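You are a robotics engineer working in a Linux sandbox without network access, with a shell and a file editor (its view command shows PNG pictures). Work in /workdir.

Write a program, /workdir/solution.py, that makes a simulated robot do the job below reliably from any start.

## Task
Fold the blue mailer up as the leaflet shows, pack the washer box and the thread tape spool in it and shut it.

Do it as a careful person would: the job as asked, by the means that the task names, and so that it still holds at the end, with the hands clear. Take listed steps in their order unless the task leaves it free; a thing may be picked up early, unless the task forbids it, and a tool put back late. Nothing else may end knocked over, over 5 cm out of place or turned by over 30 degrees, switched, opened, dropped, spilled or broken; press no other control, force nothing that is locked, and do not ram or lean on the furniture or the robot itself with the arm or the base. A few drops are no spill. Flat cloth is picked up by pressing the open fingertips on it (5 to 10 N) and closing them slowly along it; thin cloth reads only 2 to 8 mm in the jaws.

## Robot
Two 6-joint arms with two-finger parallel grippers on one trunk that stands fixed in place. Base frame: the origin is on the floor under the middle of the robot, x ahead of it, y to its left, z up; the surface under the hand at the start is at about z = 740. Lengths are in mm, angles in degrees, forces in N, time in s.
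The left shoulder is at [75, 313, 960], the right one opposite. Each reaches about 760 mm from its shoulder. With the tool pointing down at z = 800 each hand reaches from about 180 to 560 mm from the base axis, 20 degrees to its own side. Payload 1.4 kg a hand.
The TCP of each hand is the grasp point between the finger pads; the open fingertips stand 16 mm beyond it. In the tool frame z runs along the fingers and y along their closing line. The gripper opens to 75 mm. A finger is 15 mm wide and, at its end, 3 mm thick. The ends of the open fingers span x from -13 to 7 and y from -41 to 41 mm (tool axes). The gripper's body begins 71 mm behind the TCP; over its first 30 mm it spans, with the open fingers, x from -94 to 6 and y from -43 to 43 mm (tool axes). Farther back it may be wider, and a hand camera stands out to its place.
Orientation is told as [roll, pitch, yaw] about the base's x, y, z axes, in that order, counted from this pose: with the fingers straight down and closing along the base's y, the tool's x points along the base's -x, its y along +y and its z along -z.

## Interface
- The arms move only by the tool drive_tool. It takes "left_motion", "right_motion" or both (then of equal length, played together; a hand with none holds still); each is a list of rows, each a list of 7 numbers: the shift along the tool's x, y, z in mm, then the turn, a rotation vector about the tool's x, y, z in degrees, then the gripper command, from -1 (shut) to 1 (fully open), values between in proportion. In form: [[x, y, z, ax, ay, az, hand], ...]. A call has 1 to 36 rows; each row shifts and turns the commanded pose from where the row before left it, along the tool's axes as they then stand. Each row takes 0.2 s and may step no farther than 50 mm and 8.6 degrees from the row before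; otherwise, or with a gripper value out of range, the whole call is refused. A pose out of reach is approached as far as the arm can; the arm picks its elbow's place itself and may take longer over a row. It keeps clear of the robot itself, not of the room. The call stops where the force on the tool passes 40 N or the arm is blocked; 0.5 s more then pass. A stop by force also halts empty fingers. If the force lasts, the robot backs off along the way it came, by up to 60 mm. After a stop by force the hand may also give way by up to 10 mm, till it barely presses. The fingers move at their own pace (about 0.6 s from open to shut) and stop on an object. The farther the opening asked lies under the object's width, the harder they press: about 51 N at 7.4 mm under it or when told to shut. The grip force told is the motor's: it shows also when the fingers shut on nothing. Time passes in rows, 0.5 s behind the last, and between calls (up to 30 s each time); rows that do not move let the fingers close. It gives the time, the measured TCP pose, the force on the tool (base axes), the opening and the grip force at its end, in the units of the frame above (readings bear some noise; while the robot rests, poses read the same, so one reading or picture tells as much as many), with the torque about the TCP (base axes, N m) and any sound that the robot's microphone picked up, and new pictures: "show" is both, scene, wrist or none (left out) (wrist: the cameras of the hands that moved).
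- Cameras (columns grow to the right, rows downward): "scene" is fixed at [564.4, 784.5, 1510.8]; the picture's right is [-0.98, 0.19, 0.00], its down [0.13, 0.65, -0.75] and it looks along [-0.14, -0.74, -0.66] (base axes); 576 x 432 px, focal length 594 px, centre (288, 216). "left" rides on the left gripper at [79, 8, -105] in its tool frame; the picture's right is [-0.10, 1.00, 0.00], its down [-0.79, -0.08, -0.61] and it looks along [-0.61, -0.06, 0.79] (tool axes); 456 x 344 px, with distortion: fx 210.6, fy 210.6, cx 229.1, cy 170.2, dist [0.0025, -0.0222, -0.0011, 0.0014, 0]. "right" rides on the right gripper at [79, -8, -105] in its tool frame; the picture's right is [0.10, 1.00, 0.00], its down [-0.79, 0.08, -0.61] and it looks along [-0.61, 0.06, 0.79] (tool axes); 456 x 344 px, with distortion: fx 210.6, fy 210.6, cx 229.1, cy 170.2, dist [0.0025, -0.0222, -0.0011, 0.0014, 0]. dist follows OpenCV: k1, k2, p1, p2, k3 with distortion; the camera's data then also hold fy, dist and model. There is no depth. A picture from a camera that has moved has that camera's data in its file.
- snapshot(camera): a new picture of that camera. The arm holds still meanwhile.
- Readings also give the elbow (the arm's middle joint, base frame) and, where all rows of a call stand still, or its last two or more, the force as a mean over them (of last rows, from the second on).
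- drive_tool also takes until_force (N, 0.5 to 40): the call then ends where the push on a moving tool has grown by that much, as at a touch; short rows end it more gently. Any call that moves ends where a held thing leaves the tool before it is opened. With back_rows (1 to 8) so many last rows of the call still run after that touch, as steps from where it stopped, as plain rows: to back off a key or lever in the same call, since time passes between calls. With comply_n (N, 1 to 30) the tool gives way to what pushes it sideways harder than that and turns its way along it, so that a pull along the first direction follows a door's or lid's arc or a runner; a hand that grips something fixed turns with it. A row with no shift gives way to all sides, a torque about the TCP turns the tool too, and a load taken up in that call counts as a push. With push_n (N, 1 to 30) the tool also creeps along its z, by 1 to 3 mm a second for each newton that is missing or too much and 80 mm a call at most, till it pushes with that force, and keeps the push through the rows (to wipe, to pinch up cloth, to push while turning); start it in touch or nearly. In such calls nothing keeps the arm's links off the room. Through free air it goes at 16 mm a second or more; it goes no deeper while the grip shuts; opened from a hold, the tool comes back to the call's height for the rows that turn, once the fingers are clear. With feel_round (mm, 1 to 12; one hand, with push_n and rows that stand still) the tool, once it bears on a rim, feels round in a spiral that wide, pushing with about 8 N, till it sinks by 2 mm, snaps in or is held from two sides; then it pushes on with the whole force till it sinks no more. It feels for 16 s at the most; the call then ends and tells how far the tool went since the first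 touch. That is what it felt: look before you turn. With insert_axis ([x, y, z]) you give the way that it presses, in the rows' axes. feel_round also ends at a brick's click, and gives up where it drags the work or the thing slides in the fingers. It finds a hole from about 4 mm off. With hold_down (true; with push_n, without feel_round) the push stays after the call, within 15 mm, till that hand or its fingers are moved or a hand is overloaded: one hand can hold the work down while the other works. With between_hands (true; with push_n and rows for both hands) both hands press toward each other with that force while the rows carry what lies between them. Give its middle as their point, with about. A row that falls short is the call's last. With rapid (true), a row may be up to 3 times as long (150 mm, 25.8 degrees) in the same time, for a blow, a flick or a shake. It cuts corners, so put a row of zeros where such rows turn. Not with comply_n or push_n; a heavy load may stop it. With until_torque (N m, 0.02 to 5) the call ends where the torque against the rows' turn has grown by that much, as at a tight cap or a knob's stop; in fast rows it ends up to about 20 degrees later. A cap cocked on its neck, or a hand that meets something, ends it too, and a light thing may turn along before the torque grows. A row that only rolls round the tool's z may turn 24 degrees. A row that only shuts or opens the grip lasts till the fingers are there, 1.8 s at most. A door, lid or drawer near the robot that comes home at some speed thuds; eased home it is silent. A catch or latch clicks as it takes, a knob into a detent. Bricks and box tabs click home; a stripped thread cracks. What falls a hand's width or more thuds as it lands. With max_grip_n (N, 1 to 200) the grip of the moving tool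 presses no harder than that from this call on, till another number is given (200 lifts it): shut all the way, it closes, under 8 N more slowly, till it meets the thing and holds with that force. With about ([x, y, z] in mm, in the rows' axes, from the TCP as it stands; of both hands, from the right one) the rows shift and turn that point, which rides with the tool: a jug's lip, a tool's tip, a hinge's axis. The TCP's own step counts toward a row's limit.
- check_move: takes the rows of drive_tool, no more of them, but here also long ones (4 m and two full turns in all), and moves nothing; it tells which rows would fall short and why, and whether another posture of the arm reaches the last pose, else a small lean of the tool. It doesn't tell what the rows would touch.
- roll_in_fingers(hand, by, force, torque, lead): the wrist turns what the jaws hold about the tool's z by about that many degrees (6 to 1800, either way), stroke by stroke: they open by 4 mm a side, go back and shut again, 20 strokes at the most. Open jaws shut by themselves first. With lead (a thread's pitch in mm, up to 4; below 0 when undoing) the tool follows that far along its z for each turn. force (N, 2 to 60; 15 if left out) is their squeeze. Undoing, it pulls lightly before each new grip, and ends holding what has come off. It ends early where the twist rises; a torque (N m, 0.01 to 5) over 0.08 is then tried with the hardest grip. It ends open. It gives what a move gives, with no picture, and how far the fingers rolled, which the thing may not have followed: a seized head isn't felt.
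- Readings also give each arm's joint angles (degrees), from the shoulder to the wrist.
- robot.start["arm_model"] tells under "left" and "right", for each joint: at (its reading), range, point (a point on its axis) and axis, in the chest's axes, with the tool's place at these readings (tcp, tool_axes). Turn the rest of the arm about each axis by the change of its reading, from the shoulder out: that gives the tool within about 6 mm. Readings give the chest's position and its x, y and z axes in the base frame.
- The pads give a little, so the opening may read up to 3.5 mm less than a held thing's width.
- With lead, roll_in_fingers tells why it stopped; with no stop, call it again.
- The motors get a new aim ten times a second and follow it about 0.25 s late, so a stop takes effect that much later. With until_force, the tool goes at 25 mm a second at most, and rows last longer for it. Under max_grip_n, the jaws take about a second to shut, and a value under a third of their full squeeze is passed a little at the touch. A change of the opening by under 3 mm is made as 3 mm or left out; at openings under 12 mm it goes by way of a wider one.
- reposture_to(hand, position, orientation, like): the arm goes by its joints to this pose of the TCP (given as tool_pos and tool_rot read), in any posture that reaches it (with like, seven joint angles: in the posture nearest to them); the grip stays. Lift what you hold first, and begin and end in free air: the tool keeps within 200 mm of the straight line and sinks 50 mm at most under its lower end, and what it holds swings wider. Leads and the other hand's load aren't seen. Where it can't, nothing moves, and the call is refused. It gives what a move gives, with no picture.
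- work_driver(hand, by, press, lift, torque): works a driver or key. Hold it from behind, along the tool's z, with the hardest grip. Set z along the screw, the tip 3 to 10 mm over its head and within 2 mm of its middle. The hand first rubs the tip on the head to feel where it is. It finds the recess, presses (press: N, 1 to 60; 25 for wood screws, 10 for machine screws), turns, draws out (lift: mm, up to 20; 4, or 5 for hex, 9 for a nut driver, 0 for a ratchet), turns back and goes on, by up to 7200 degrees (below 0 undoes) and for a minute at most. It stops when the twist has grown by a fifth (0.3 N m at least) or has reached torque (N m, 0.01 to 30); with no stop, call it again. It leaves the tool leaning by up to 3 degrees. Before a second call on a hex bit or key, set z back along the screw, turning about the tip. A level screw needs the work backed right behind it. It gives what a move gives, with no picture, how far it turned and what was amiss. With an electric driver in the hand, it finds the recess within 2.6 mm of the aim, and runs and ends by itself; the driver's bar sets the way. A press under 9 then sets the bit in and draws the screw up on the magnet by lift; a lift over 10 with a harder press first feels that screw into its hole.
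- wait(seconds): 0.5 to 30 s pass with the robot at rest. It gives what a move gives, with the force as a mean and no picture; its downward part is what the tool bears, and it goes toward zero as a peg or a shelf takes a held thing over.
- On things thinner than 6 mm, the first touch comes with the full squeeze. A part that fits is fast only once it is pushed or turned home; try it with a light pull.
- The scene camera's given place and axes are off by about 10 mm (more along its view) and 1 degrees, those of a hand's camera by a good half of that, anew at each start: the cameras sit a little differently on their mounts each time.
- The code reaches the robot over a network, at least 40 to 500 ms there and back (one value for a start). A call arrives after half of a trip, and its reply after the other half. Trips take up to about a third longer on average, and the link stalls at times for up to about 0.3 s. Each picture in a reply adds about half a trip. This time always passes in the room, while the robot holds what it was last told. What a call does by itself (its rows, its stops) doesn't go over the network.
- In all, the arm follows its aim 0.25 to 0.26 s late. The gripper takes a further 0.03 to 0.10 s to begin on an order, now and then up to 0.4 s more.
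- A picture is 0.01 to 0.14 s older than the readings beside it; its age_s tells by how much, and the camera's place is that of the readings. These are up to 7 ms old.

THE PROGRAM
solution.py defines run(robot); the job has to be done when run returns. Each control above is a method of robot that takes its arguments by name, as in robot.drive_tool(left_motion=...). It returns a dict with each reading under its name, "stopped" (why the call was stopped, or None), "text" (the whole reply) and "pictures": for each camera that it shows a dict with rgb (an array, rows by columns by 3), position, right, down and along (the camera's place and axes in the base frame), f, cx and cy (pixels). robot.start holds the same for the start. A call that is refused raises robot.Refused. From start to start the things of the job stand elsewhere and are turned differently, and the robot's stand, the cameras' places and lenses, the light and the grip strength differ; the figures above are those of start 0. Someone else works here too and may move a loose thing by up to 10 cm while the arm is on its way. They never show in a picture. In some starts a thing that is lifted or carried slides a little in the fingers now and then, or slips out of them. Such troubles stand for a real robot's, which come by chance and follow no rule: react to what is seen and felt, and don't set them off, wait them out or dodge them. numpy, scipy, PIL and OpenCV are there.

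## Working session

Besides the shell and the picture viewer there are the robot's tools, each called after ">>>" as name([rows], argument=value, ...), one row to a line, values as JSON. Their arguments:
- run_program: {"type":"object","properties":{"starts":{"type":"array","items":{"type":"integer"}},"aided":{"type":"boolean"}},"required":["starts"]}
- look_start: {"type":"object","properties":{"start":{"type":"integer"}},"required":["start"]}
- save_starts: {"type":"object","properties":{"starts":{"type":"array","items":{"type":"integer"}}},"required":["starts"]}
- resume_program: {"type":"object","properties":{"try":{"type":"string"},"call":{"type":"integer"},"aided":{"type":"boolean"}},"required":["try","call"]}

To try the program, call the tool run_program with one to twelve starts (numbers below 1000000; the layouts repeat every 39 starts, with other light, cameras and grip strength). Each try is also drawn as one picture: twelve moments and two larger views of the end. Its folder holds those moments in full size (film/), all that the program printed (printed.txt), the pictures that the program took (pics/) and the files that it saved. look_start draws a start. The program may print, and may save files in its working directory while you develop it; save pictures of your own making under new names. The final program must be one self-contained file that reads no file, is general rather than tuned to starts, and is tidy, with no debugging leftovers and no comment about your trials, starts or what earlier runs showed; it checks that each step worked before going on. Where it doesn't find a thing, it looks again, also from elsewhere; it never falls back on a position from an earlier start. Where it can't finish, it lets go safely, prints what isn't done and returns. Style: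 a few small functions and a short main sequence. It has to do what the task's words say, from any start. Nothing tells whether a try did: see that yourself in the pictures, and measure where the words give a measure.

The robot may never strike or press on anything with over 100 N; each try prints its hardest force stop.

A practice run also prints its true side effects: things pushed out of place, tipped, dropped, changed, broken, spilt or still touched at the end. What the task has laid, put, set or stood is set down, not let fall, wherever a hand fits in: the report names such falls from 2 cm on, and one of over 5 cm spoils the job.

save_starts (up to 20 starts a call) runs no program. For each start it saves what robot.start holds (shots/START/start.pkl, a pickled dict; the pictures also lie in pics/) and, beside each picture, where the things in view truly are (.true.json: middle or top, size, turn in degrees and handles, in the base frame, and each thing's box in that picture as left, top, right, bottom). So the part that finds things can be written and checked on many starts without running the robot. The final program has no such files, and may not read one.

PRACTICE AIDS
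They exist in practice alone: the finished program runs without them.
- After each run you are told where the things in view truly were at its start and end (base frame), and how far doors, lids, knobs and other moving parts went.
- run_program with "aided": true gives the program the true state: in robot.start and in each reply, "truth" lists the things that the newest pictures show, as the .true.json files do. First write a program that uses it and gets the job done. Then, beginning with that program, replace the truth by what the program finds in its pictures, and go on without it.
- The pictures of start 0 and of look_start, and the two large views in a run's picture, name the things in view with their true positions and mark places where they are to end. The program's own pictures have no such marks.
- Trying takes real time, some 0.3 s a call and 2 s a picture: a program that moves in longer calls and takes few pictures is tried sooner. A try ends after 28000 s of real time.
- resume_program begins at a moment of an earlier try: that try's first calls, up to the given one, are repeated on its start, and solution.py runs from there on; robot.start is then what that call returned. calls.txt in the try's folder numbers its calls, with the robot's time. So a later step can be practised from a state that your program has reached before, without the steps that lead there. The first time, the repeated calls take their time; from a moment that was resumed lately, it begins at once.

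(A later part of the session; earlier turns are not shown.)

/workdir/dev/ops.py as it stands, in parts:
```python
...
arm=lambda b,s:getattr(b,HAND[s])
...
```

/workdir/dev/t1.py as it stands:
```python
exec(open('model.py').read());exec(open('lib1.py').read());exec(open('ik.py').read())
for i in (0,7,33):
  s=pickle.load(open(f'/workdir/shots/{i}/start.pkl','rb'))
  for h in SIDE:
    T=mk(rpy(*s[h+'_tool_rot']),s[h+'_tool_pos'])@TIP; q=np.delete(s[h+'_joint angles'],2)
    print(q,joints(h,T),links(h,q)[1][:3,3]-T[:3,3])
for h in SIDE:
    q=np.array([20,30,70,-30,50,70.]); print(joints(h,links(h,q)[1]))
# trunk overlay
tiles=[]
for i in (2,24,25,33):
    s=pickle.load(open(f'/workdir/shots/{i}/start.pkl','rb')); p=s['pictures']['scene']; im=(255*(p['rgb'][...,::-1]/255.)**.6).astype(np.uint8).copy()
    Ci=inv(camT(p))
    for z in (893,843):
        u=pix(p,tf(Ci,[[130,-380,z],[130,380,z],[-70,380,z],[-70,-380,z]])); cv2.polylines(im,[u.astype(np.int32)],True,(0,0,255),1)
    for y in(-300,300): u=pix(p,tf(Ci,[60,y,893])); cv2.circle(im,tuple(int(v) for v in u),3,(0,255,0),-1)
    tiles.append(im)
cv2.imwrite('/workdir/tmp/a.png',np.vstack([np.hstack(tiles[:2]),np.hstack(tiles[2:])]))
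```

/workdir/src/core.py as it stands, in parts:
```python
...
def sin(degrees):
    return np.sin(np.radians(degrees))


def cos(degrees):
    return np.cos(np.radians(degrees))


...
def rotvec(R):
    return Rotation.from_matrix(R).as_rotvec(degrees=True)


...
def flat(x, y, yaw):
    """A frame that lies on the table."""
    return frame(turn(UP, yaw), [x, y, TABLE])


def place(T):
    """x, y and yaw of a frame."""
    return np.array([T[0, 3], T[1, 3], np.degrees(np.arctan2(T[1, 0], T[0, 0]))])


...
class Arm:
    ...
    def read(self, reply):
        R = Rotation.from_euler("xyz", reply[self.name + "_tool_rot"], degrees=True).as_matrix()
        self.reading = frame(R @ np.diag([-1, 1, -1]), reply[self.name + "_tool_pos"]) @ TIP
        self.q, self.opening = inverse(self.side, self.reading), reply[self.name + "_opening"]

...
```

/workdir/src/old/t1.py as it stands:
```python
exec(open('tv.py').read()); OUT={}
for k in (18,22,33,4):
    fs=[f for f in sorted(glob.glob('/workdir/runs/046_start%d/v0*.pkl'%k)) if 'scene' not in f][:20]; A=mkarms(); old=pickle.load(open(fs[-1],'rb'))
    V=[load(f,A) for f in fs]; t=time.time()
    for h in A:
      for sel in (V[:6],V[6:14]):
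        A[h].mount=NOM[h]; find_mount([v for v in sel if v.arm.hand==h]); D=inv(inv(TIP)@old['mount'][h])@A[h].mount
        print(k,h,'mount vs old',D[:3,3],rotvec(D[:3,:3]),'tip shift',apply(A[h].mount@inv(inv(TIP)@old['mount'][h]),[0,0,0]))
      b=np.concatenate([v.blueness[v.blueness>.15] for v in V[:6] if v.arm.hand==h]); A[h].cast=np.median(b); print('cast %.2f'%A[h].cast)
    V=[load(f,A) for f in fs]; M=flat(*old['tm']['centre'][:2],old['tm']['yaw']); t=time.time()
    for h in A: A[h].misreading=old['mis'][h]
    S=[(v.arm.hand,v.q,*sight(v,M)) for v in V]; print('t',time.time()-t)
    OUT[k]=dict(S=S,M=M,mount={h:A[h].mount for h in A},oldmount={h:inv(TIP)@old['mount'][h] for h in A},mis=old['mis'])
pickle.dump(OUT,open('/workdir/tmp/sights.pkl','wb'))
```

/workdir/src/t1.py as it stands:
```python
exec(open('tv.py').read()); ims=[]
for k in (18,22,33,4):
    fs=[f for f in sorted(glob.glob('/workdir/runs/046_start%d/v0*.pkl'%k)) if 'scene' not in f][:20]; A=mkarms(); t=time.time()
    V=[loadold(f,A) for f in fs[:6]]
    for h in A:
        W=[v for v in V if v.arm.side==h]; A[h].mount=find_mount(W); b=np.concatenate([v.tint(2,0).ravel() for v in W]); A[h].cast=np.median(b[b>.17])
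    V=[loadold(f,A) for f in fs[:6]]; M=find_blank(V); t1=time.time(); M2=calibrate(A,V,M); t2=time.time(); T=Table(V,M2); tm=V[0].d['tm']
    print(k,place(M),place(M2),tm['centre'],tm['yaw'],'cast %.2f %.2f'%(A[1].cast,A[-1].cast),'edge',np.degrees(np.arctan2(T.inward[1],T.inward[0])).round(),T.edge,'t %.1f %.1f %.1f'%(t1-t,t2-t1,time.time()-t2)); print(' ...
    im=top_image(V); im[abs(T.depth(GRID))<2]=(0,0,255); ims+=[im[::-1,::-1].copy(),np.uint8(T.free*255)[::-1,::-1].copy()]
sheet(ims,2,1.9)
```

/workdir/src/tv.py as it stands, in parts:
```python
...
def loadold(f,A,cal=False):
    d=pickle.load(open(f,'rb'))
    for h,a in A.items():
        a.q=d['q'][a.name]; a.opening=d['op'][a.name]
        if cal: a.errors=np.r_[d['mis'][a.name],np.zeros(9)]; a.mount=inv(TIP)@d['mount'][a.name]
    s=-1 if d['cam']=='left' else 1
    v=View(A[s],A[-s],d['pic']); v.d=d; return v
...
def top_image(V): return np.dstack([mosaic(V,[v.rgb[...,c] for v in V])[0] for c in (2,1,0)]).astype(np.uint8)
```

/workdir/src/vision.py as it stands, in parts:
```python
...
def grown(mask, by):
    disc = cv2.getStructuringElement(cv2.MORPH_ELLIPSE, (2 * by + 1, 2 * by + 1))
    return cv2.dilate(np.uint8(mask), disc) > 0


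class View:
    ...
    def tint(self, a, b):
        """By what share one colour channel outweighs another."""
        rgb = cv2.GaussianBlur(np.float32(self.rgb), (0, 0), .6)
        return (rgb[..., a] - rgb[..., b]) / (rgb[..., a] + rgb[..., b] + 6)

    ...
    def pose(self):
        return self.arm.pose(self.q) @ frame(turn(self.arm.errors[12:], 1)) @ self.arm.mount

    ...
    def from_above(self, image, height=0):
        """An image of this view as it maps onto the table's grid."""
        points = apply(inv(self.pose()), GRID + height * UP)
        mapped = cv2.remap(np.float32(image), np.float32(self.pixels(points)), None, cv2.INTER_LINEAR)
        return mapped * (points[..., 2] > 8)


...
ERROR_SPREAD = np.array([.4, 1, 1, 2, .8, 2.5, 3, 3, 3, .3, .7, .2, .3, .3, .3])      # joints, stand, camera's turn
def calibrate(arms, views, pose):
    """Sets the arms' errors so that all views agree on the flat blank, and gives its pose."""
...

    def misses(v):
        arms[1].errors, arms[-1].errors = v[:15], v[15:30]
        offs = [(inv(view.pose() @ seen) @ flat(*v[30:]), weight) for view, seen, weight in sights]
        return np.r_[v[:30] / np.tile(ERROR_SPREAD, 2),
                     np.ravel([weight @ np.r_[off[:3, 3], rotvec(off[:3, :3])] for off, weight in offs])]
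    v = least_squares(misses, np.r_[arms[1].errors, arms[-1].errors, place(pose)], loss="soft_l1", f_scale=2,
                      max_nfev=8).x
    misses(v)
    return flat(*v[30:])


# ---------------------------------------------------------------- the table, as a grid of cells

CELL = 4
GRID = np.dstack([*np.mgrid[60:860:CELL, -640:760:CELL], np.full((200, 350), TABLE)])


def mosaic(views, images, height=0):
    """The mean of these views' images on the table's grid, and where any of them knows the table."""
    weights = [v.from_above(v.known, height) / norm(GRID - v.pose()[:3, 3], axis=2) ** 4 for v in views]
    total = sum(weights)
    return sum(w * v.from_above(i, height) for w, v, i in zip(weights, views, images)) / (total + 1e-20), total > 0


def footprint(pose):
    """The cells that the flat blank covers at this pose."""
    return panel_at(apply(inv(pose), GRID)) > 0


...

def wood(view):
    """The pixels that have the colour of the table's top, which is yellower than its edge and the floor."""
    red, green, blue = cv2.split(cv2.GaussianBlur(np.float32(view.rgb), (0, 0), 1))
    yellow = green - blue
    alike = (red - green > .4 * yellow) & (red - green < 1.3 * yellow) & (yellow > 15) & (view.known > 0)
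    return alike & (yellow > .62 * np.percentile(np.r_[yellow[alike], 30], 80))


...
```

View /workdir/tmp/a.png

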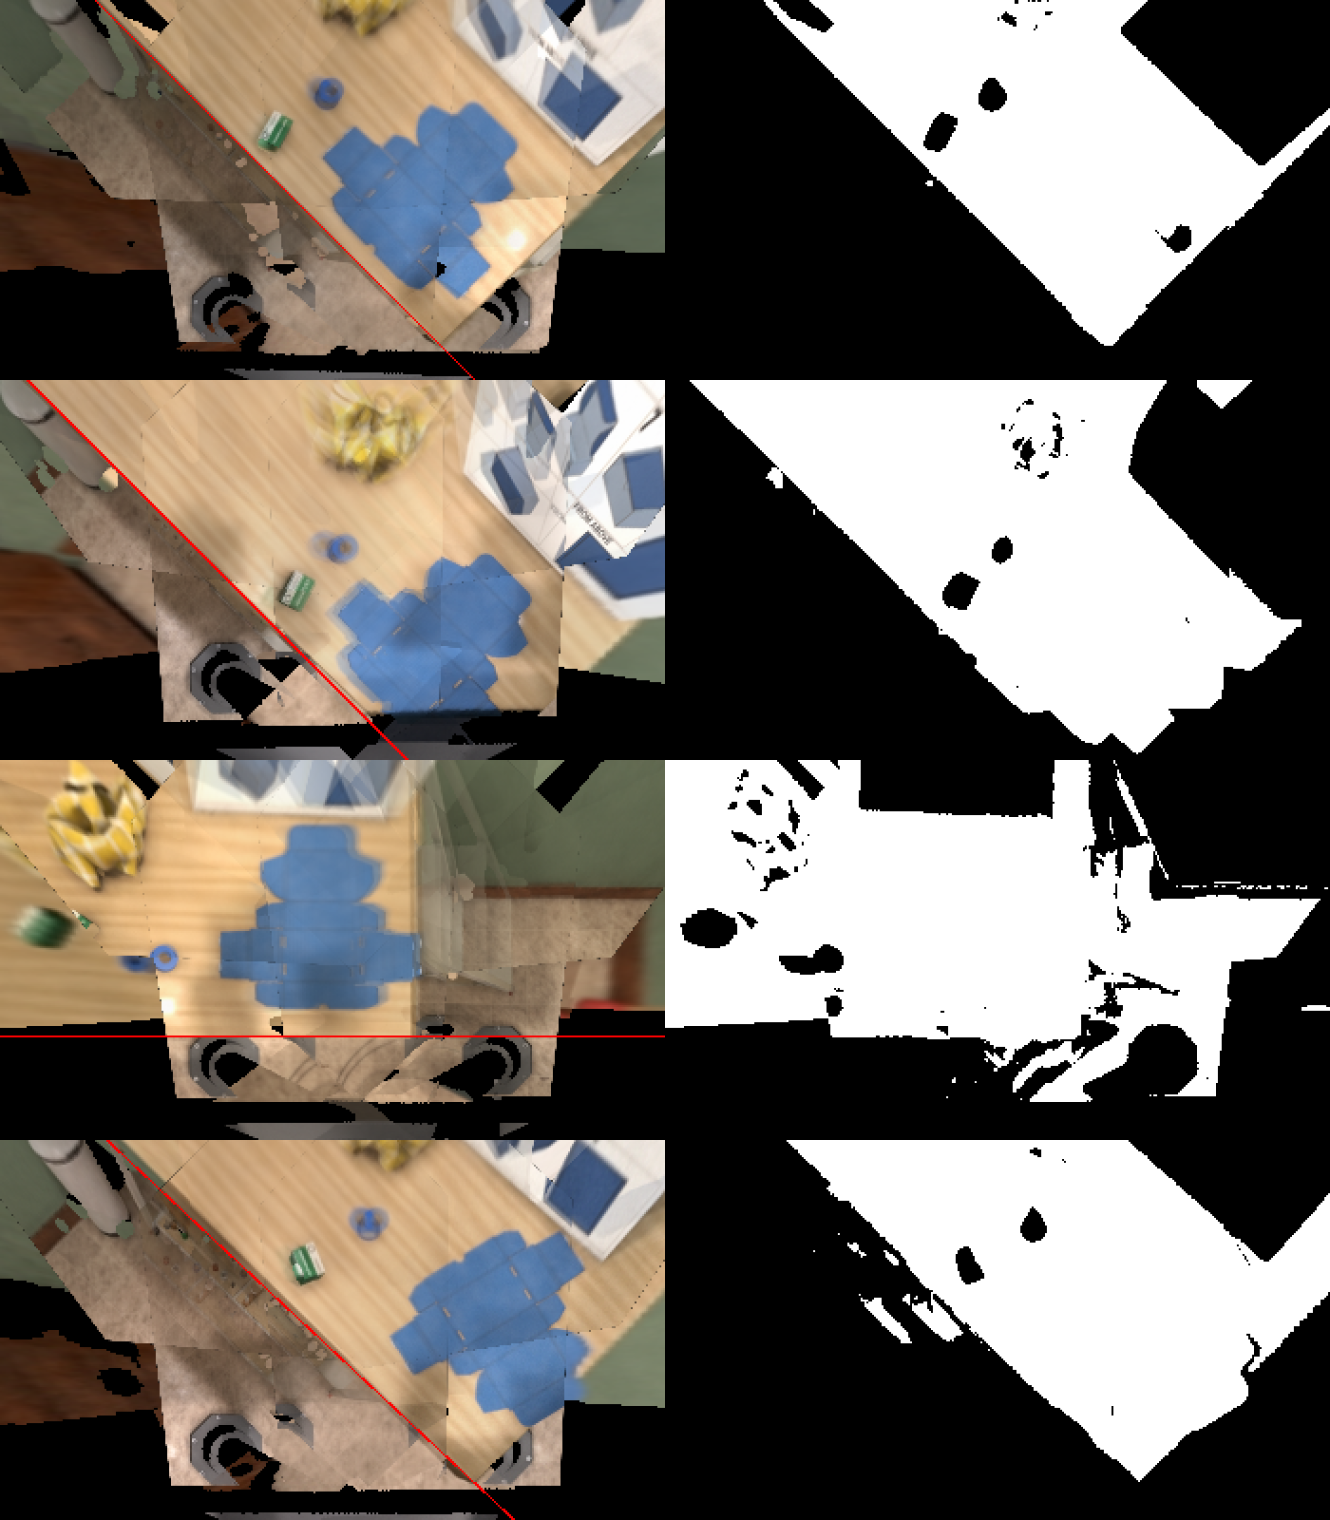

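```bash
cd /workdir/src; python3 - <<'E'
s=open('vision.py').read()
s=s[:s.index('def wood(view)')]+'''def wood(views, blank):
    """For each of one camera's views, the pixels with the hue that the table has round the blank."""
    ring = grown(footprint(blank), 12) & ~grown(footprint(blank), 4)
    masks = [True] * len(views)
    for a, b, leave in ((1, 2, .04), (0, 1, .025)):
        tints = [cv2.blur(view.tint(a, b), (3, 3)) for view in views]
        seen, known = mosaic(views, tints)
        masks = [mask & (abs(tint - np.median(seen[ring & known])) < leave) for mask, tint in zip(masks, tints)]
    return masks


class Table:
    """The table's near edge, and the cells that are free or bear the blank."""

    def __init__(self, views, blank):
        views = sorted(views, key=lambda view: view.arm.side)
        masks = [mask for side in (-1, 1) for mask in wood([v for v in views if v.arm.side == side], blank)]
        under = grown(footprint(blank), 3)
        self.free = under | np.any([v.from_above(mask * v.known) > .5 for v, mask in zip(views, masks)], 0)
        for _ in range(2):
            top, known = mosaic(views, masks)
            used = known & ~under & (norm(GRID - blank[:3, 3], axis=2) < 520)
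            self.inward, self.edge = max(self.edges(GRID[used], top[used]), key=lambda edge: edge[0])[1:]
            views, masks = zip(*((v, mask) for v, mask in zip(views, masks) if self.depth(v.pose()[:3, 3]) > 0))

    @staticmethod
    def edges(points, top):
        """For each direction, the sharpest step from no table to table along it."""
        for heading in range(-80, 81):
            inward = np.array([cos(heading), sin(heading), 0])
            bins = np.int32(np.clip(points @ inward / CELL, 0, 150))
            sums, counts = (np.convolve(np.bincount(bins, w, 151), np.ones(8), "valid") for w in (top, None))
            steps = (sums[8:] / (counts[8:] + 80) + (counts[:-8] - sums[:-8]) / (counts[:-8] + 80))[8:110]
            yield steps.max(), inward, (steps.argmax() + 16) * CELL

    def depth(self, points):
        """How far points lie within the near edge."""
        return np.asarray(points) @ self.inward - self.edge
'''
open('vision.py','w').write(s)
s=open('t1.py').read()
s=s.replace("M2=calibrate(A,V,M);","M2=calibrate(A,V,M); V=[loadold(f,A) for f in fs[:(20 if k!=33 else 13)]]; M2=calibrate(A,V,M2);")
open('t1.py','w').write(s)
E
python3 t1.py
```

```text
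18 [ 408. -100. -136.] [ 427.2  -93.7 -134.5] [421.0, -96.0, 741.0] -135.0 cast 0.31 0.33 edge -46.0 204 t 1.1 6.1 0.9
    [-0.4  0.5  0.   0.1 -0.1  4.5  3.1  0.7 -2.7  0.3 -1.1  0.1 -0.  -0.4 -0. ] [ 0.1  0.6 -0.3 -2.  -0.4  1.5 -3.  -0.7  1.3 -0.3 -0.8  0.  -0.  -0.3 -0. ]
22 [ 260. -124. -136.] [ 252.5 -125.6 -134. ] [244.0, -131.0, 741.0] -135.0 cast 0.32 0.32 edge -46.0 100 t 1.0 5.8 0.8
    [-1.2  1.6 -1.   2.4  0.6 -2.7  2.4 -0.7  0.5  0.  -0.9  0.  -0.2 -0.3  0. ] [ 0.8  4.2 -2.5  2.1  0.3 -2.7  4.7  2.2  0.2 -0.2 -2.3  0.1 -0.1  0.3 -0. ]
33 [448.  84. -88.] [442.3  85.9 -90.2] [437.0, 83.0, 741.0] -90.0 cast 0.29 0.28 edge 0.0 272 t 1.0 3.7 0.5
    [-0.5  1.5 -0.2  0.9 -0.5  2.5  4.4  1.3  0.9  0.2 -1.5  0.1  0.1 -0.   0. ] [ 0.1  8.7 -3.4  3.2 -1.6  1.2 -0.  -2.7  1.1 -0.5 -4.5  0.   0.   0.   0. ]
4 [ 524. -276.  120.] [ 515.6 -268.5  121.6] [519.0, -269.0, 741.0] 121.0 cast 0.31 0.30 edge -45.0 264 t 1.1 6.0 0.8
    [-0.2  1.1 -1.   1.9 -0.4  0.6  1.  -0.6  1.2  0.3 -0.4  0.   0.  -0.2 -0. ] [ 0.   0.6 -0.2  0.8 -0.2 -2.6 -1.   0.6  0.6 -0.2 -0.6  0.  -0.3 -0.4 -0.1]
```

```bash
cd /workdir/src; python3 - <<'E'
s=open('vision.py').read()
a=s.index('    def misses(v):'); b=s.index('# ---------------------------------------------------------------- the table')
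s=s[:a]+'''    def misses(v):
        arms[1].errors, arms[-1].errors = v[:15], v[15:30]
        offs = [(inv(view.pose() @ seen) @ flat(*v[30:]), weight) for view, seen, weight in sights]
        return np.ravel([weight @ np.r_[off[:3, 3], rotvec(off[:3, :3])] for off, weight in offs])
    v, prior = np.r_[arms[1].errors, arms[-1].errors, place(pose)], np.diag([*ERROR_SPREAD ** -2] * 2 + [0] * 3)
    miss = misses(v)
    J = np.array([misses(v + h) - miss for h in np.eye(33) / 10]) * 10
    for usual in (300, 100, 30, 20, 20, 20, 20):
        weighted = J / np.repeat(1 + ((miss.reshape(-1, 6) ** 2).sum(1) / usual) ** 2, 6)
        v = v - np.linalg.solve(weighted @ J.T + prior, weighted @ miss + prior @ v)
        miss = misses(v)
    print((miss.reshape(-1, 6) ** 2).sum(1).round())
    return flat(*v[30:])


'''+s[b:]
open('vision.py','w').write(s)
E
python3 t1.py
```

```text
[1. 2. 1. 1. 1. 3.]
[ 7.  5.  1.  3.  5.  5.  1.  3.  9.  5.  4. 12.  3.  1.  3.  2. 10. 13.  5.  1.]
18 [ 408. -100. -136.] [ 427.   -93.7 -134.5] [421.0, -96.0, 741.0] -135.0 cast 0.31 0.33 edge -46.0 204 t 1.1 4.9 0.8
    [-0.4  0.4  0.1  0.1 -0.2  4.5  3.1  0.7 -2.8  0.3 -1.2  0.1 -0.1 -0.4 -0. ] [ 0.2  0.6 -0.3 -1.9 -0.4  1.5 -3.1 -0.7  0.9 -0.2 -0.8  0.  -0.  -0.3 -0. ]
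[ 1. 13.  2.  8.  2.  4.]
[  5.  86.   1.   2.   0.   4.  58.   3.   3. 183. 201.   4.   1.   0.   2.   5.   8.  14.   1.   3.]
22 [ 260. -124. -136.] [ 236.  -130.8 -135.1] [244.0, -131.0, 741.0] -135.0 cast 0.32 0.32 edge -46.0 100 t 1.0 5.1 0.8
    [ 0.   0.9 -0.1  2.3  0.4 -2.6  0.7 -2.4 -0.6  0.1 -1.  -0.  -0.1 -0.4  0.1] [ 0.2  0.5  0.   2.2  0.8 -2.6 -0.7  2.4 -0.9 -0.2 -0.8  0.  -0.1  0.2 -0.1]
[1. 2. 0. 3. 4. 2.]
[   2.    2.    5.    3.    3.    2.    3.    3.    2.    2. 1549.]
33 [448.  84. -88.] [427.2  79.1 -90.9] [437.0, 83.0, 741.0] -90.0 cast 0.29 0.28 edge 2.0 256 t 1.0 3.2 0.5
    [ 0.3  0.8  0.4  0.9 -0.5  2.8 -4.2  0.7  0.6  0.2 -1.3 -0.1 -0.  -0.1  0. ] [-0.4  0.8  0.4  4.4 -0.8  0.6  4.2 -0.7  1.4  0.1 -1.  -0.1  0.3  0.1  0.1]
[2. 6. 1. 2. 3. 4.]
[ 4. 12.  0.  5. 48.  2. 13.  4. 10.  6.  3.  0.  4.  3.  5.  2.  5. 21.  4.  1.]
4 [ 524. -276.  120.] [ 515.7 -268.8  121.6] [519.0, -269.0, 741.0] 121.0 cast 0.31 0.30 edge -45.0 264 t 1.0 4.9 0.8
    [-0.2  1.1 -0.8  1.7 -0.3  0.6  1.  -0.5  2.7  0.2 -0.3  0.  -0.  -0.3 -0. ] [ 0.   0.7 -0.2  0.9 -0.2 -2.6 -1.   0.5  0.3 -0.2 -0.7  0.  -0.3 -0.4 -0.1]
```

View /workdir/tmp/a.png

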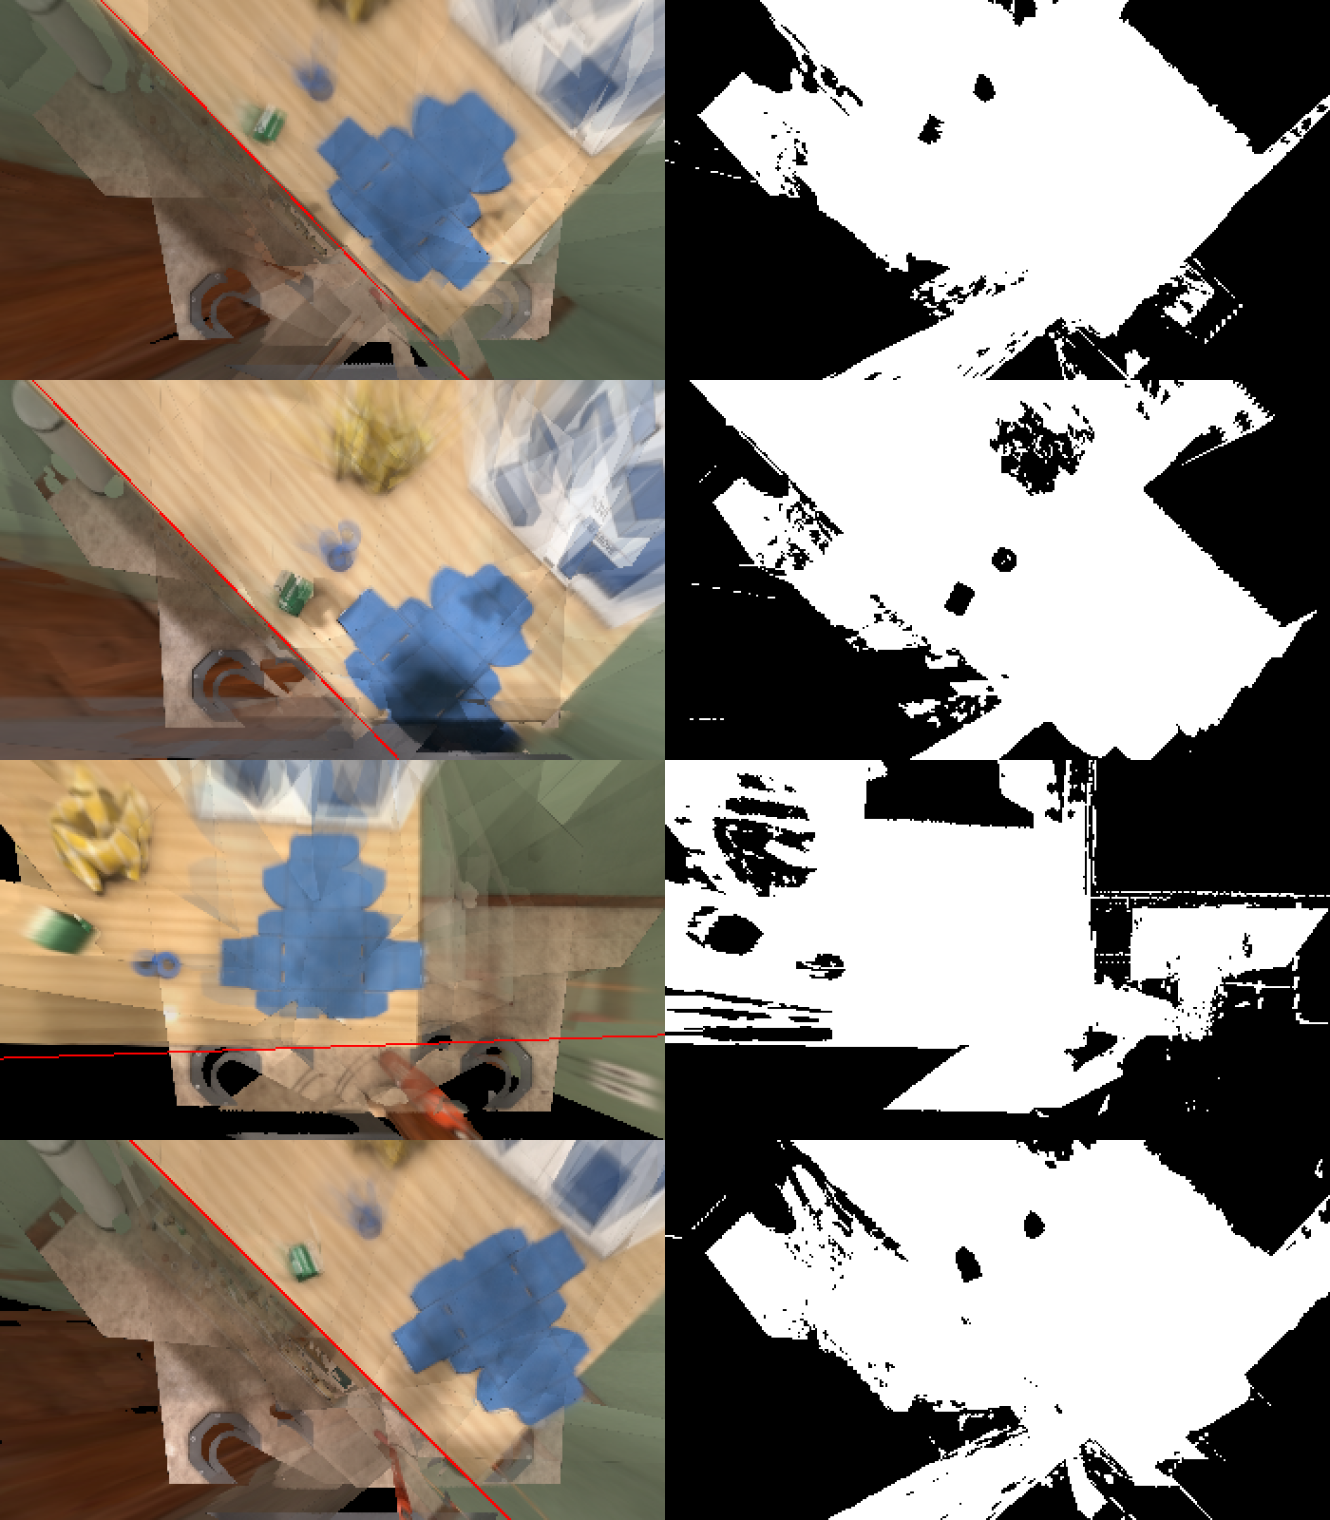

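```bash
cd /workdir/src; python3 - <<'E'
s=open('vision.py').read()
s=s.replace("    print((miss.reshape(-1, 6) ** 2).sum(1).round())\n","")
s=s[:s.index('def wood(views')]+'''def wood(view, ring):
    """How much each pixel looks like the table's top in this ring of cells, which is yellower than the floor."""
    _, green, blue = cv2.split(cv2.blur(np.float32(view.rgb), (3, 3)))
    yellow, tint = green - blue, view.tint(1, 2)
    seen = ring & (view.from_above(view.known) > .9) & (view.from_above(yellow) > 15)
    if seen.sum() < 400:
        return None
    level, hue = (np.percentile(view.from_above(image)[seen], 65) for image in (yellow, tint))
    return np.clip(yellow / level * 2.5 - 1.1, 0, 1) * (tint < hue + .08)


class Table:
    """The table's near edge, and how far each cell lies from any edge or large thing."""

    def __init__(self, views, blank):
        under = grown(footprint(blank), 3)
        tops = {view: top for view in views if (top := wood(view, grown(under, 25) & ~under)) is not None}
        free = under | (mosaic(tops, tops.values())[0] > .4)
        self.room = CELL * cv2.distanceTransform(np.uint8(~grown(~grown(~grown(~free, 2), 13), 11)), cv2.DIST_L2, 5)
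        for _ in range(2):
            top, known = mosaic(tops, tops.values())
            used = known & ~under & (norm(GRID - blank[:3, 3], axis=2) < 520)
            self.inward, self.edge = max(self.edges(GRID[used], top[used]), key=lambda edge: edge[0])[1:]
            tops = {view: top for view, top in tops.items() if self.depth(view.pose()[:3, 3]) > 0} or tops

    @staticmethod
    def edges(points, top):
        """For each direction, the sharpest step from no table to table along it."""
        for heading in range(-80, 81):
            inward = np.array([cos(heading), sin(heading), 0])
            bins = np.int32(np.clip(points @ inward / CELL, 0, 150))
            sums, counts = (np.convolve(np.bincount(bins, w, 151), np.ones(5), "valid") for w in (top, None))
            steps = (sums[5:] / (counts[5:] + 60) + (counts[:-5] - sums[:-5]) / (counts[:-5] + 60))[10:120]
            yield steps.max(), inward, (steps.argmax() + 15) * CELL

    def depth(self, points):
        """How far points lie within the near edge."""
        return np.asarray(points) @ self.inward - self.edge
'''
open('vision.py','w').write(s)
s=open('t1.py').read()
s=s.replace("np.uint8(T.free*255)","np.uint8(np.clip(T.room*3,0,200)+55*(T.room>0))").replace("im=top_image(V)","im=top_image(V[:6])")
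open('t1.py','w').write(s)
E
python3 t1.py | grep edge
```

```text
18 [ 408. -100. -136.] [ 427.   -93.7 -134.5] [421.0, -96.0, 741.0] -135.0 cast 0.31 0.33 edge -45.0 216 t 1.0 5.1 1.0
22 [ 260. -124. -136.] [ 236.  -130.8 -135.1] [244.0, -131.0, 741.0] -135.0 cast 0.32 0.32 edge -45.0 108 t 1.0 5.0 0.9
33 [448.  84. -88.] [427.2  79.1 -90.9] [437.0, 83.0, 741.0] -90.0 cast 0.29 0.28 edge -1.0 256 t 1.0 3.1 0.6
4 [ 524. -276.  120.] [ 515.7 -268.8  121.6] [519.0, -269.0, 741.0] 121.0 cast 0.31 0.30 edge -45.0 264 t 1.0 5.1 0.9
```

```bash
cd /workdir; ls -la . src dev
```

```text
.:
total 80
drwxr-xr-x  9 agent agent  4096 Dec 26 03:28 .
drwxr-xr-x 22 root  root   4096 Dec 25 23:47 ..
drwxr-xr-x  2 agent agent  4096 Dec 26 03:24 dev
drwxr-xr-x  2 agent agent  4096 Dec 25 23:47 pics
drwxr-xr-x 51 agent agent  4096 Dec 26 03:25 runs
drwxr-xr-x 41 agent agent  4096 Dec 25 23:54 shots
-rw-r--r--  1 agent agent 33294 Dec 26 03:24 solution.py
drwxr-xr-x  3 agent agent  4096 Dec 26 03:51 src
drwxr-xr-x  3 agent agent  4096 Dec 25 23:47 start0
drwxr-xr-x  2 agent agent  4096 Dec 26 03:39 tmp

dev:
total 308
drwxr-xr-x 2 agent agent  4096 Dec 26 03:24 .
drwxr-xr-x 9 agent agent  4096 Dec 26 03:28 ..
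-rw-r--r-- 1 agent agent  2421 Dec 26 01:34 chk.py
-rw-r--r-- 1 agent agent  6477 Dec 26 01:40 core.py
-rw-r--r-- 1 agent agent  2666 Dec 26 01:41 dry.py
-rw-r--r-- 1 agent agent  1183 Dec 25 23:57 e1.py
-rw-r--r-- 1 agent agent  1205 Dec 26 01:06 e10.py
-rw-r--r-- 1 agent agent   889 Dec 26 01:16 e11.py
-rw-r--r-- 1 agent agent   363 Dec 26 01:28 e12.py
-rw-r--r-- 1 agent agent   322 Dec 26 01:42 e13.py
-rw-r--r-- 1 agent agent   309 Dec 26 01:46 e14.py
-rw-r--r-- 1 agent agent   400 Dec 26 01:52 e15.py
-rw-r--r-- 1 agent agent   155 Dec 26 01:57 e16.py
-rw-r--r-- 1 agent agent   479 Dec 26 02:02 e17.py
-rw-r--r-- 1 agent agent   605 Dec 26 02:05 e18.py
-rw-r--r-- 1 agent agent   735 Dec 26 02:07 e19.py
-rw-r--r-- 1 agent agent  1328 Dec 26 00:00 e2.py
-rw-r--r-- 1 agent agent   575 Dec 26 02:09 e20.py
-rw-r--r-- 1 agent agent   986 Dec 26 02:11 e21.py
-rw-r--r-- 1 agent agent   917 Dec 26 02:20 e22.py
-rw-r--r-- 1 agent agent   982 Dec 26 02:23 e23.py
-rw-r--r-- 1 agent agent   163 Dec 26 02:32 e24.py
-rw-r--r-- 1 agent agent   274 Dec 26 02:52 e25.py
-rw-r--r-- 1 agent agent   252 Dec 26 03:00 e26.py
-rw-r--r-- 1 agent agent   109 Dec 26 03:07 e27.py
-rw-r--r-- 1 agent agent   143 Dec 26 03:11 e28.py
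-rw-r--r-- 1 agent agent  1822 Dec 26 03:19 e29.py
-rw-r--r-- 1 agent agent   997 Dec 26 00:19 e3.py
-rw-r--r-- 1 agent agent  1251 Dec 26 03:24 e30.py
-rw-r--r-- 1 agent agent  1361 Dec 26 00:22 e4.py
-rw-r--r-- 1 agent agent  1152 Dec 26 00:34 e5.py
-rw-r--r-- 1 agent agent   775 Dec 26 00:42 e6.py
-rw-r--r-- 1 agent agent  1273 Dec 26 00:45 e7.py
-rw-r--r-- 1 agent agent  1484 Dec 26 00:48 e8.py
-rw-r--r-- 1 agent agent  1186 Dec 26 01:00 e9.py
-rw-r--r-- 1 agent agent  1946 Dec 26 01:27 feas.py
-rw-r--r-- 1 agent agent  1128 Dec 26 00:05 fing.py
-rw-r--r-- 1 agent agent  3078 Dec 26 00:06 fing2.py
-rw-r--r-- 1 agent agent  4124 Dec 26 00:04 flatfit.py
-rw-r--r-- 1 agent agent  1925 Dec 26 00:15 ik.py
-rw-r--r-- 1 agent agent   747 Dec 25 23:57 kin.py
-rw-r--r-- 1 agent agent 10547 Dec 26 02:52 kit.py
-rw-r--r-- 1 agent agent  1015 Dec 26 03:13 lay.py
-rw-r--r-- 1 agent agent  2251 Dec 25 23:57 lib0.py
-rw-r--r-- 1 agent agent  8260 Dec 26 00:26 lib1.py
-rwxr-xr-x 1 agent agent   145 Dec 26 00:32 mk.sh
-rw-r--r-- 1 agent agent  2297 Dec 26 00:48 model.py
-rw-r--r-- 1 agent agent   823 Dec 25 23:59 mont.py
-rw-r--r-- 1 agent agent 12722 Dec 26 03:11 ops.py
-rw-r--r-- 1 agent agent  3963 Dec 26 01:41 ops_old.py
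-rw-r--r-- 1 agent agent  1342 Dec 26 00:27 plot.py
-rw-r--r-- 1 agent agent  1129 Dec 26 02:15 s1.py
-rw-r--r-- 1 agent agent  1005 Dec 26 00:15 t1.py
-rw-r--r-- 1 agent agent   435 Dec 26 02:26 t10.py
-rw-r--r-- 1 agent agent   568 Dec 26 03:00 t11.py
-rw-r--r-- 1 agent agent   900 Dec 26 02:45 t12.py
-rw-r--r-- 1 agent agent   741 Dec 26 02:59 t13.py
-rw-r--r-- 1 agent agent  1675 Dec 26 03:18 t14.py
-rw-r--r-- 1 agent agent   301 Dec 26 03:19 t15.py
-rw-r--r-- 1 agent agent  2101 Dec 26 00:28 t2.py
-rw-r--r-- 1 agent agent   513 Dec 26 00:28 t3.py
-rw-r--r-- 1 agent agent  1767 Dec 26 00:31 t4.py
-rw-r--r-- 1 agent agent   718 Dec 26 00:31 t5.py
-rw-r--r-- 1 agent agent  1282 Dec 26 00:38 t6.py
-rw-r--r-- 1 agent agent  1126 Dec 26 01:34 t7.py
-rw-r--r-- 1 agent agent   919 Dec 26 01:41 t8.py
-rw-r--r-- 1 agent agent   212 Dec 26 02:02 t9.py
-rw-r--r-- 1 agent agent  1039 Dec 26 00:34 vm.py

src:
total 64
drwxr-xr-x 3 agent agent  4096 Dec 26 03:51 .
drwxr-xr-x 9 agent agent  4096 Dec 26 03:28 ..
-rw-r--r-- 1 agent agent  8989 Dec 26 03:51 core.py
-rw-r--r-- 1 agent agent  3543 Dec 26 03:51 model.py
drwxr-xr-x 2 agent agent  4096 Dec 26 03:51 old
-rw-r--r-- 1 agent agent  1029 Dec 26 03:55 t1.py
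-rw-r--r-- 1 agent agent   568 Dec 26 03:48 t2.py
-rw-r--r-- 1 agent agent  3519 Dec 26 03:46 t3.py
-rw-r--r-- 1 agent agent  1120 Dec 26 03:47 t4.py
-rw-r--r-- 1 agent agent  1705 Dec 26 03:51 tv.py
-rw-r--r-- 1 agent agent 13261 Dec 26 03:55 vision.py
```

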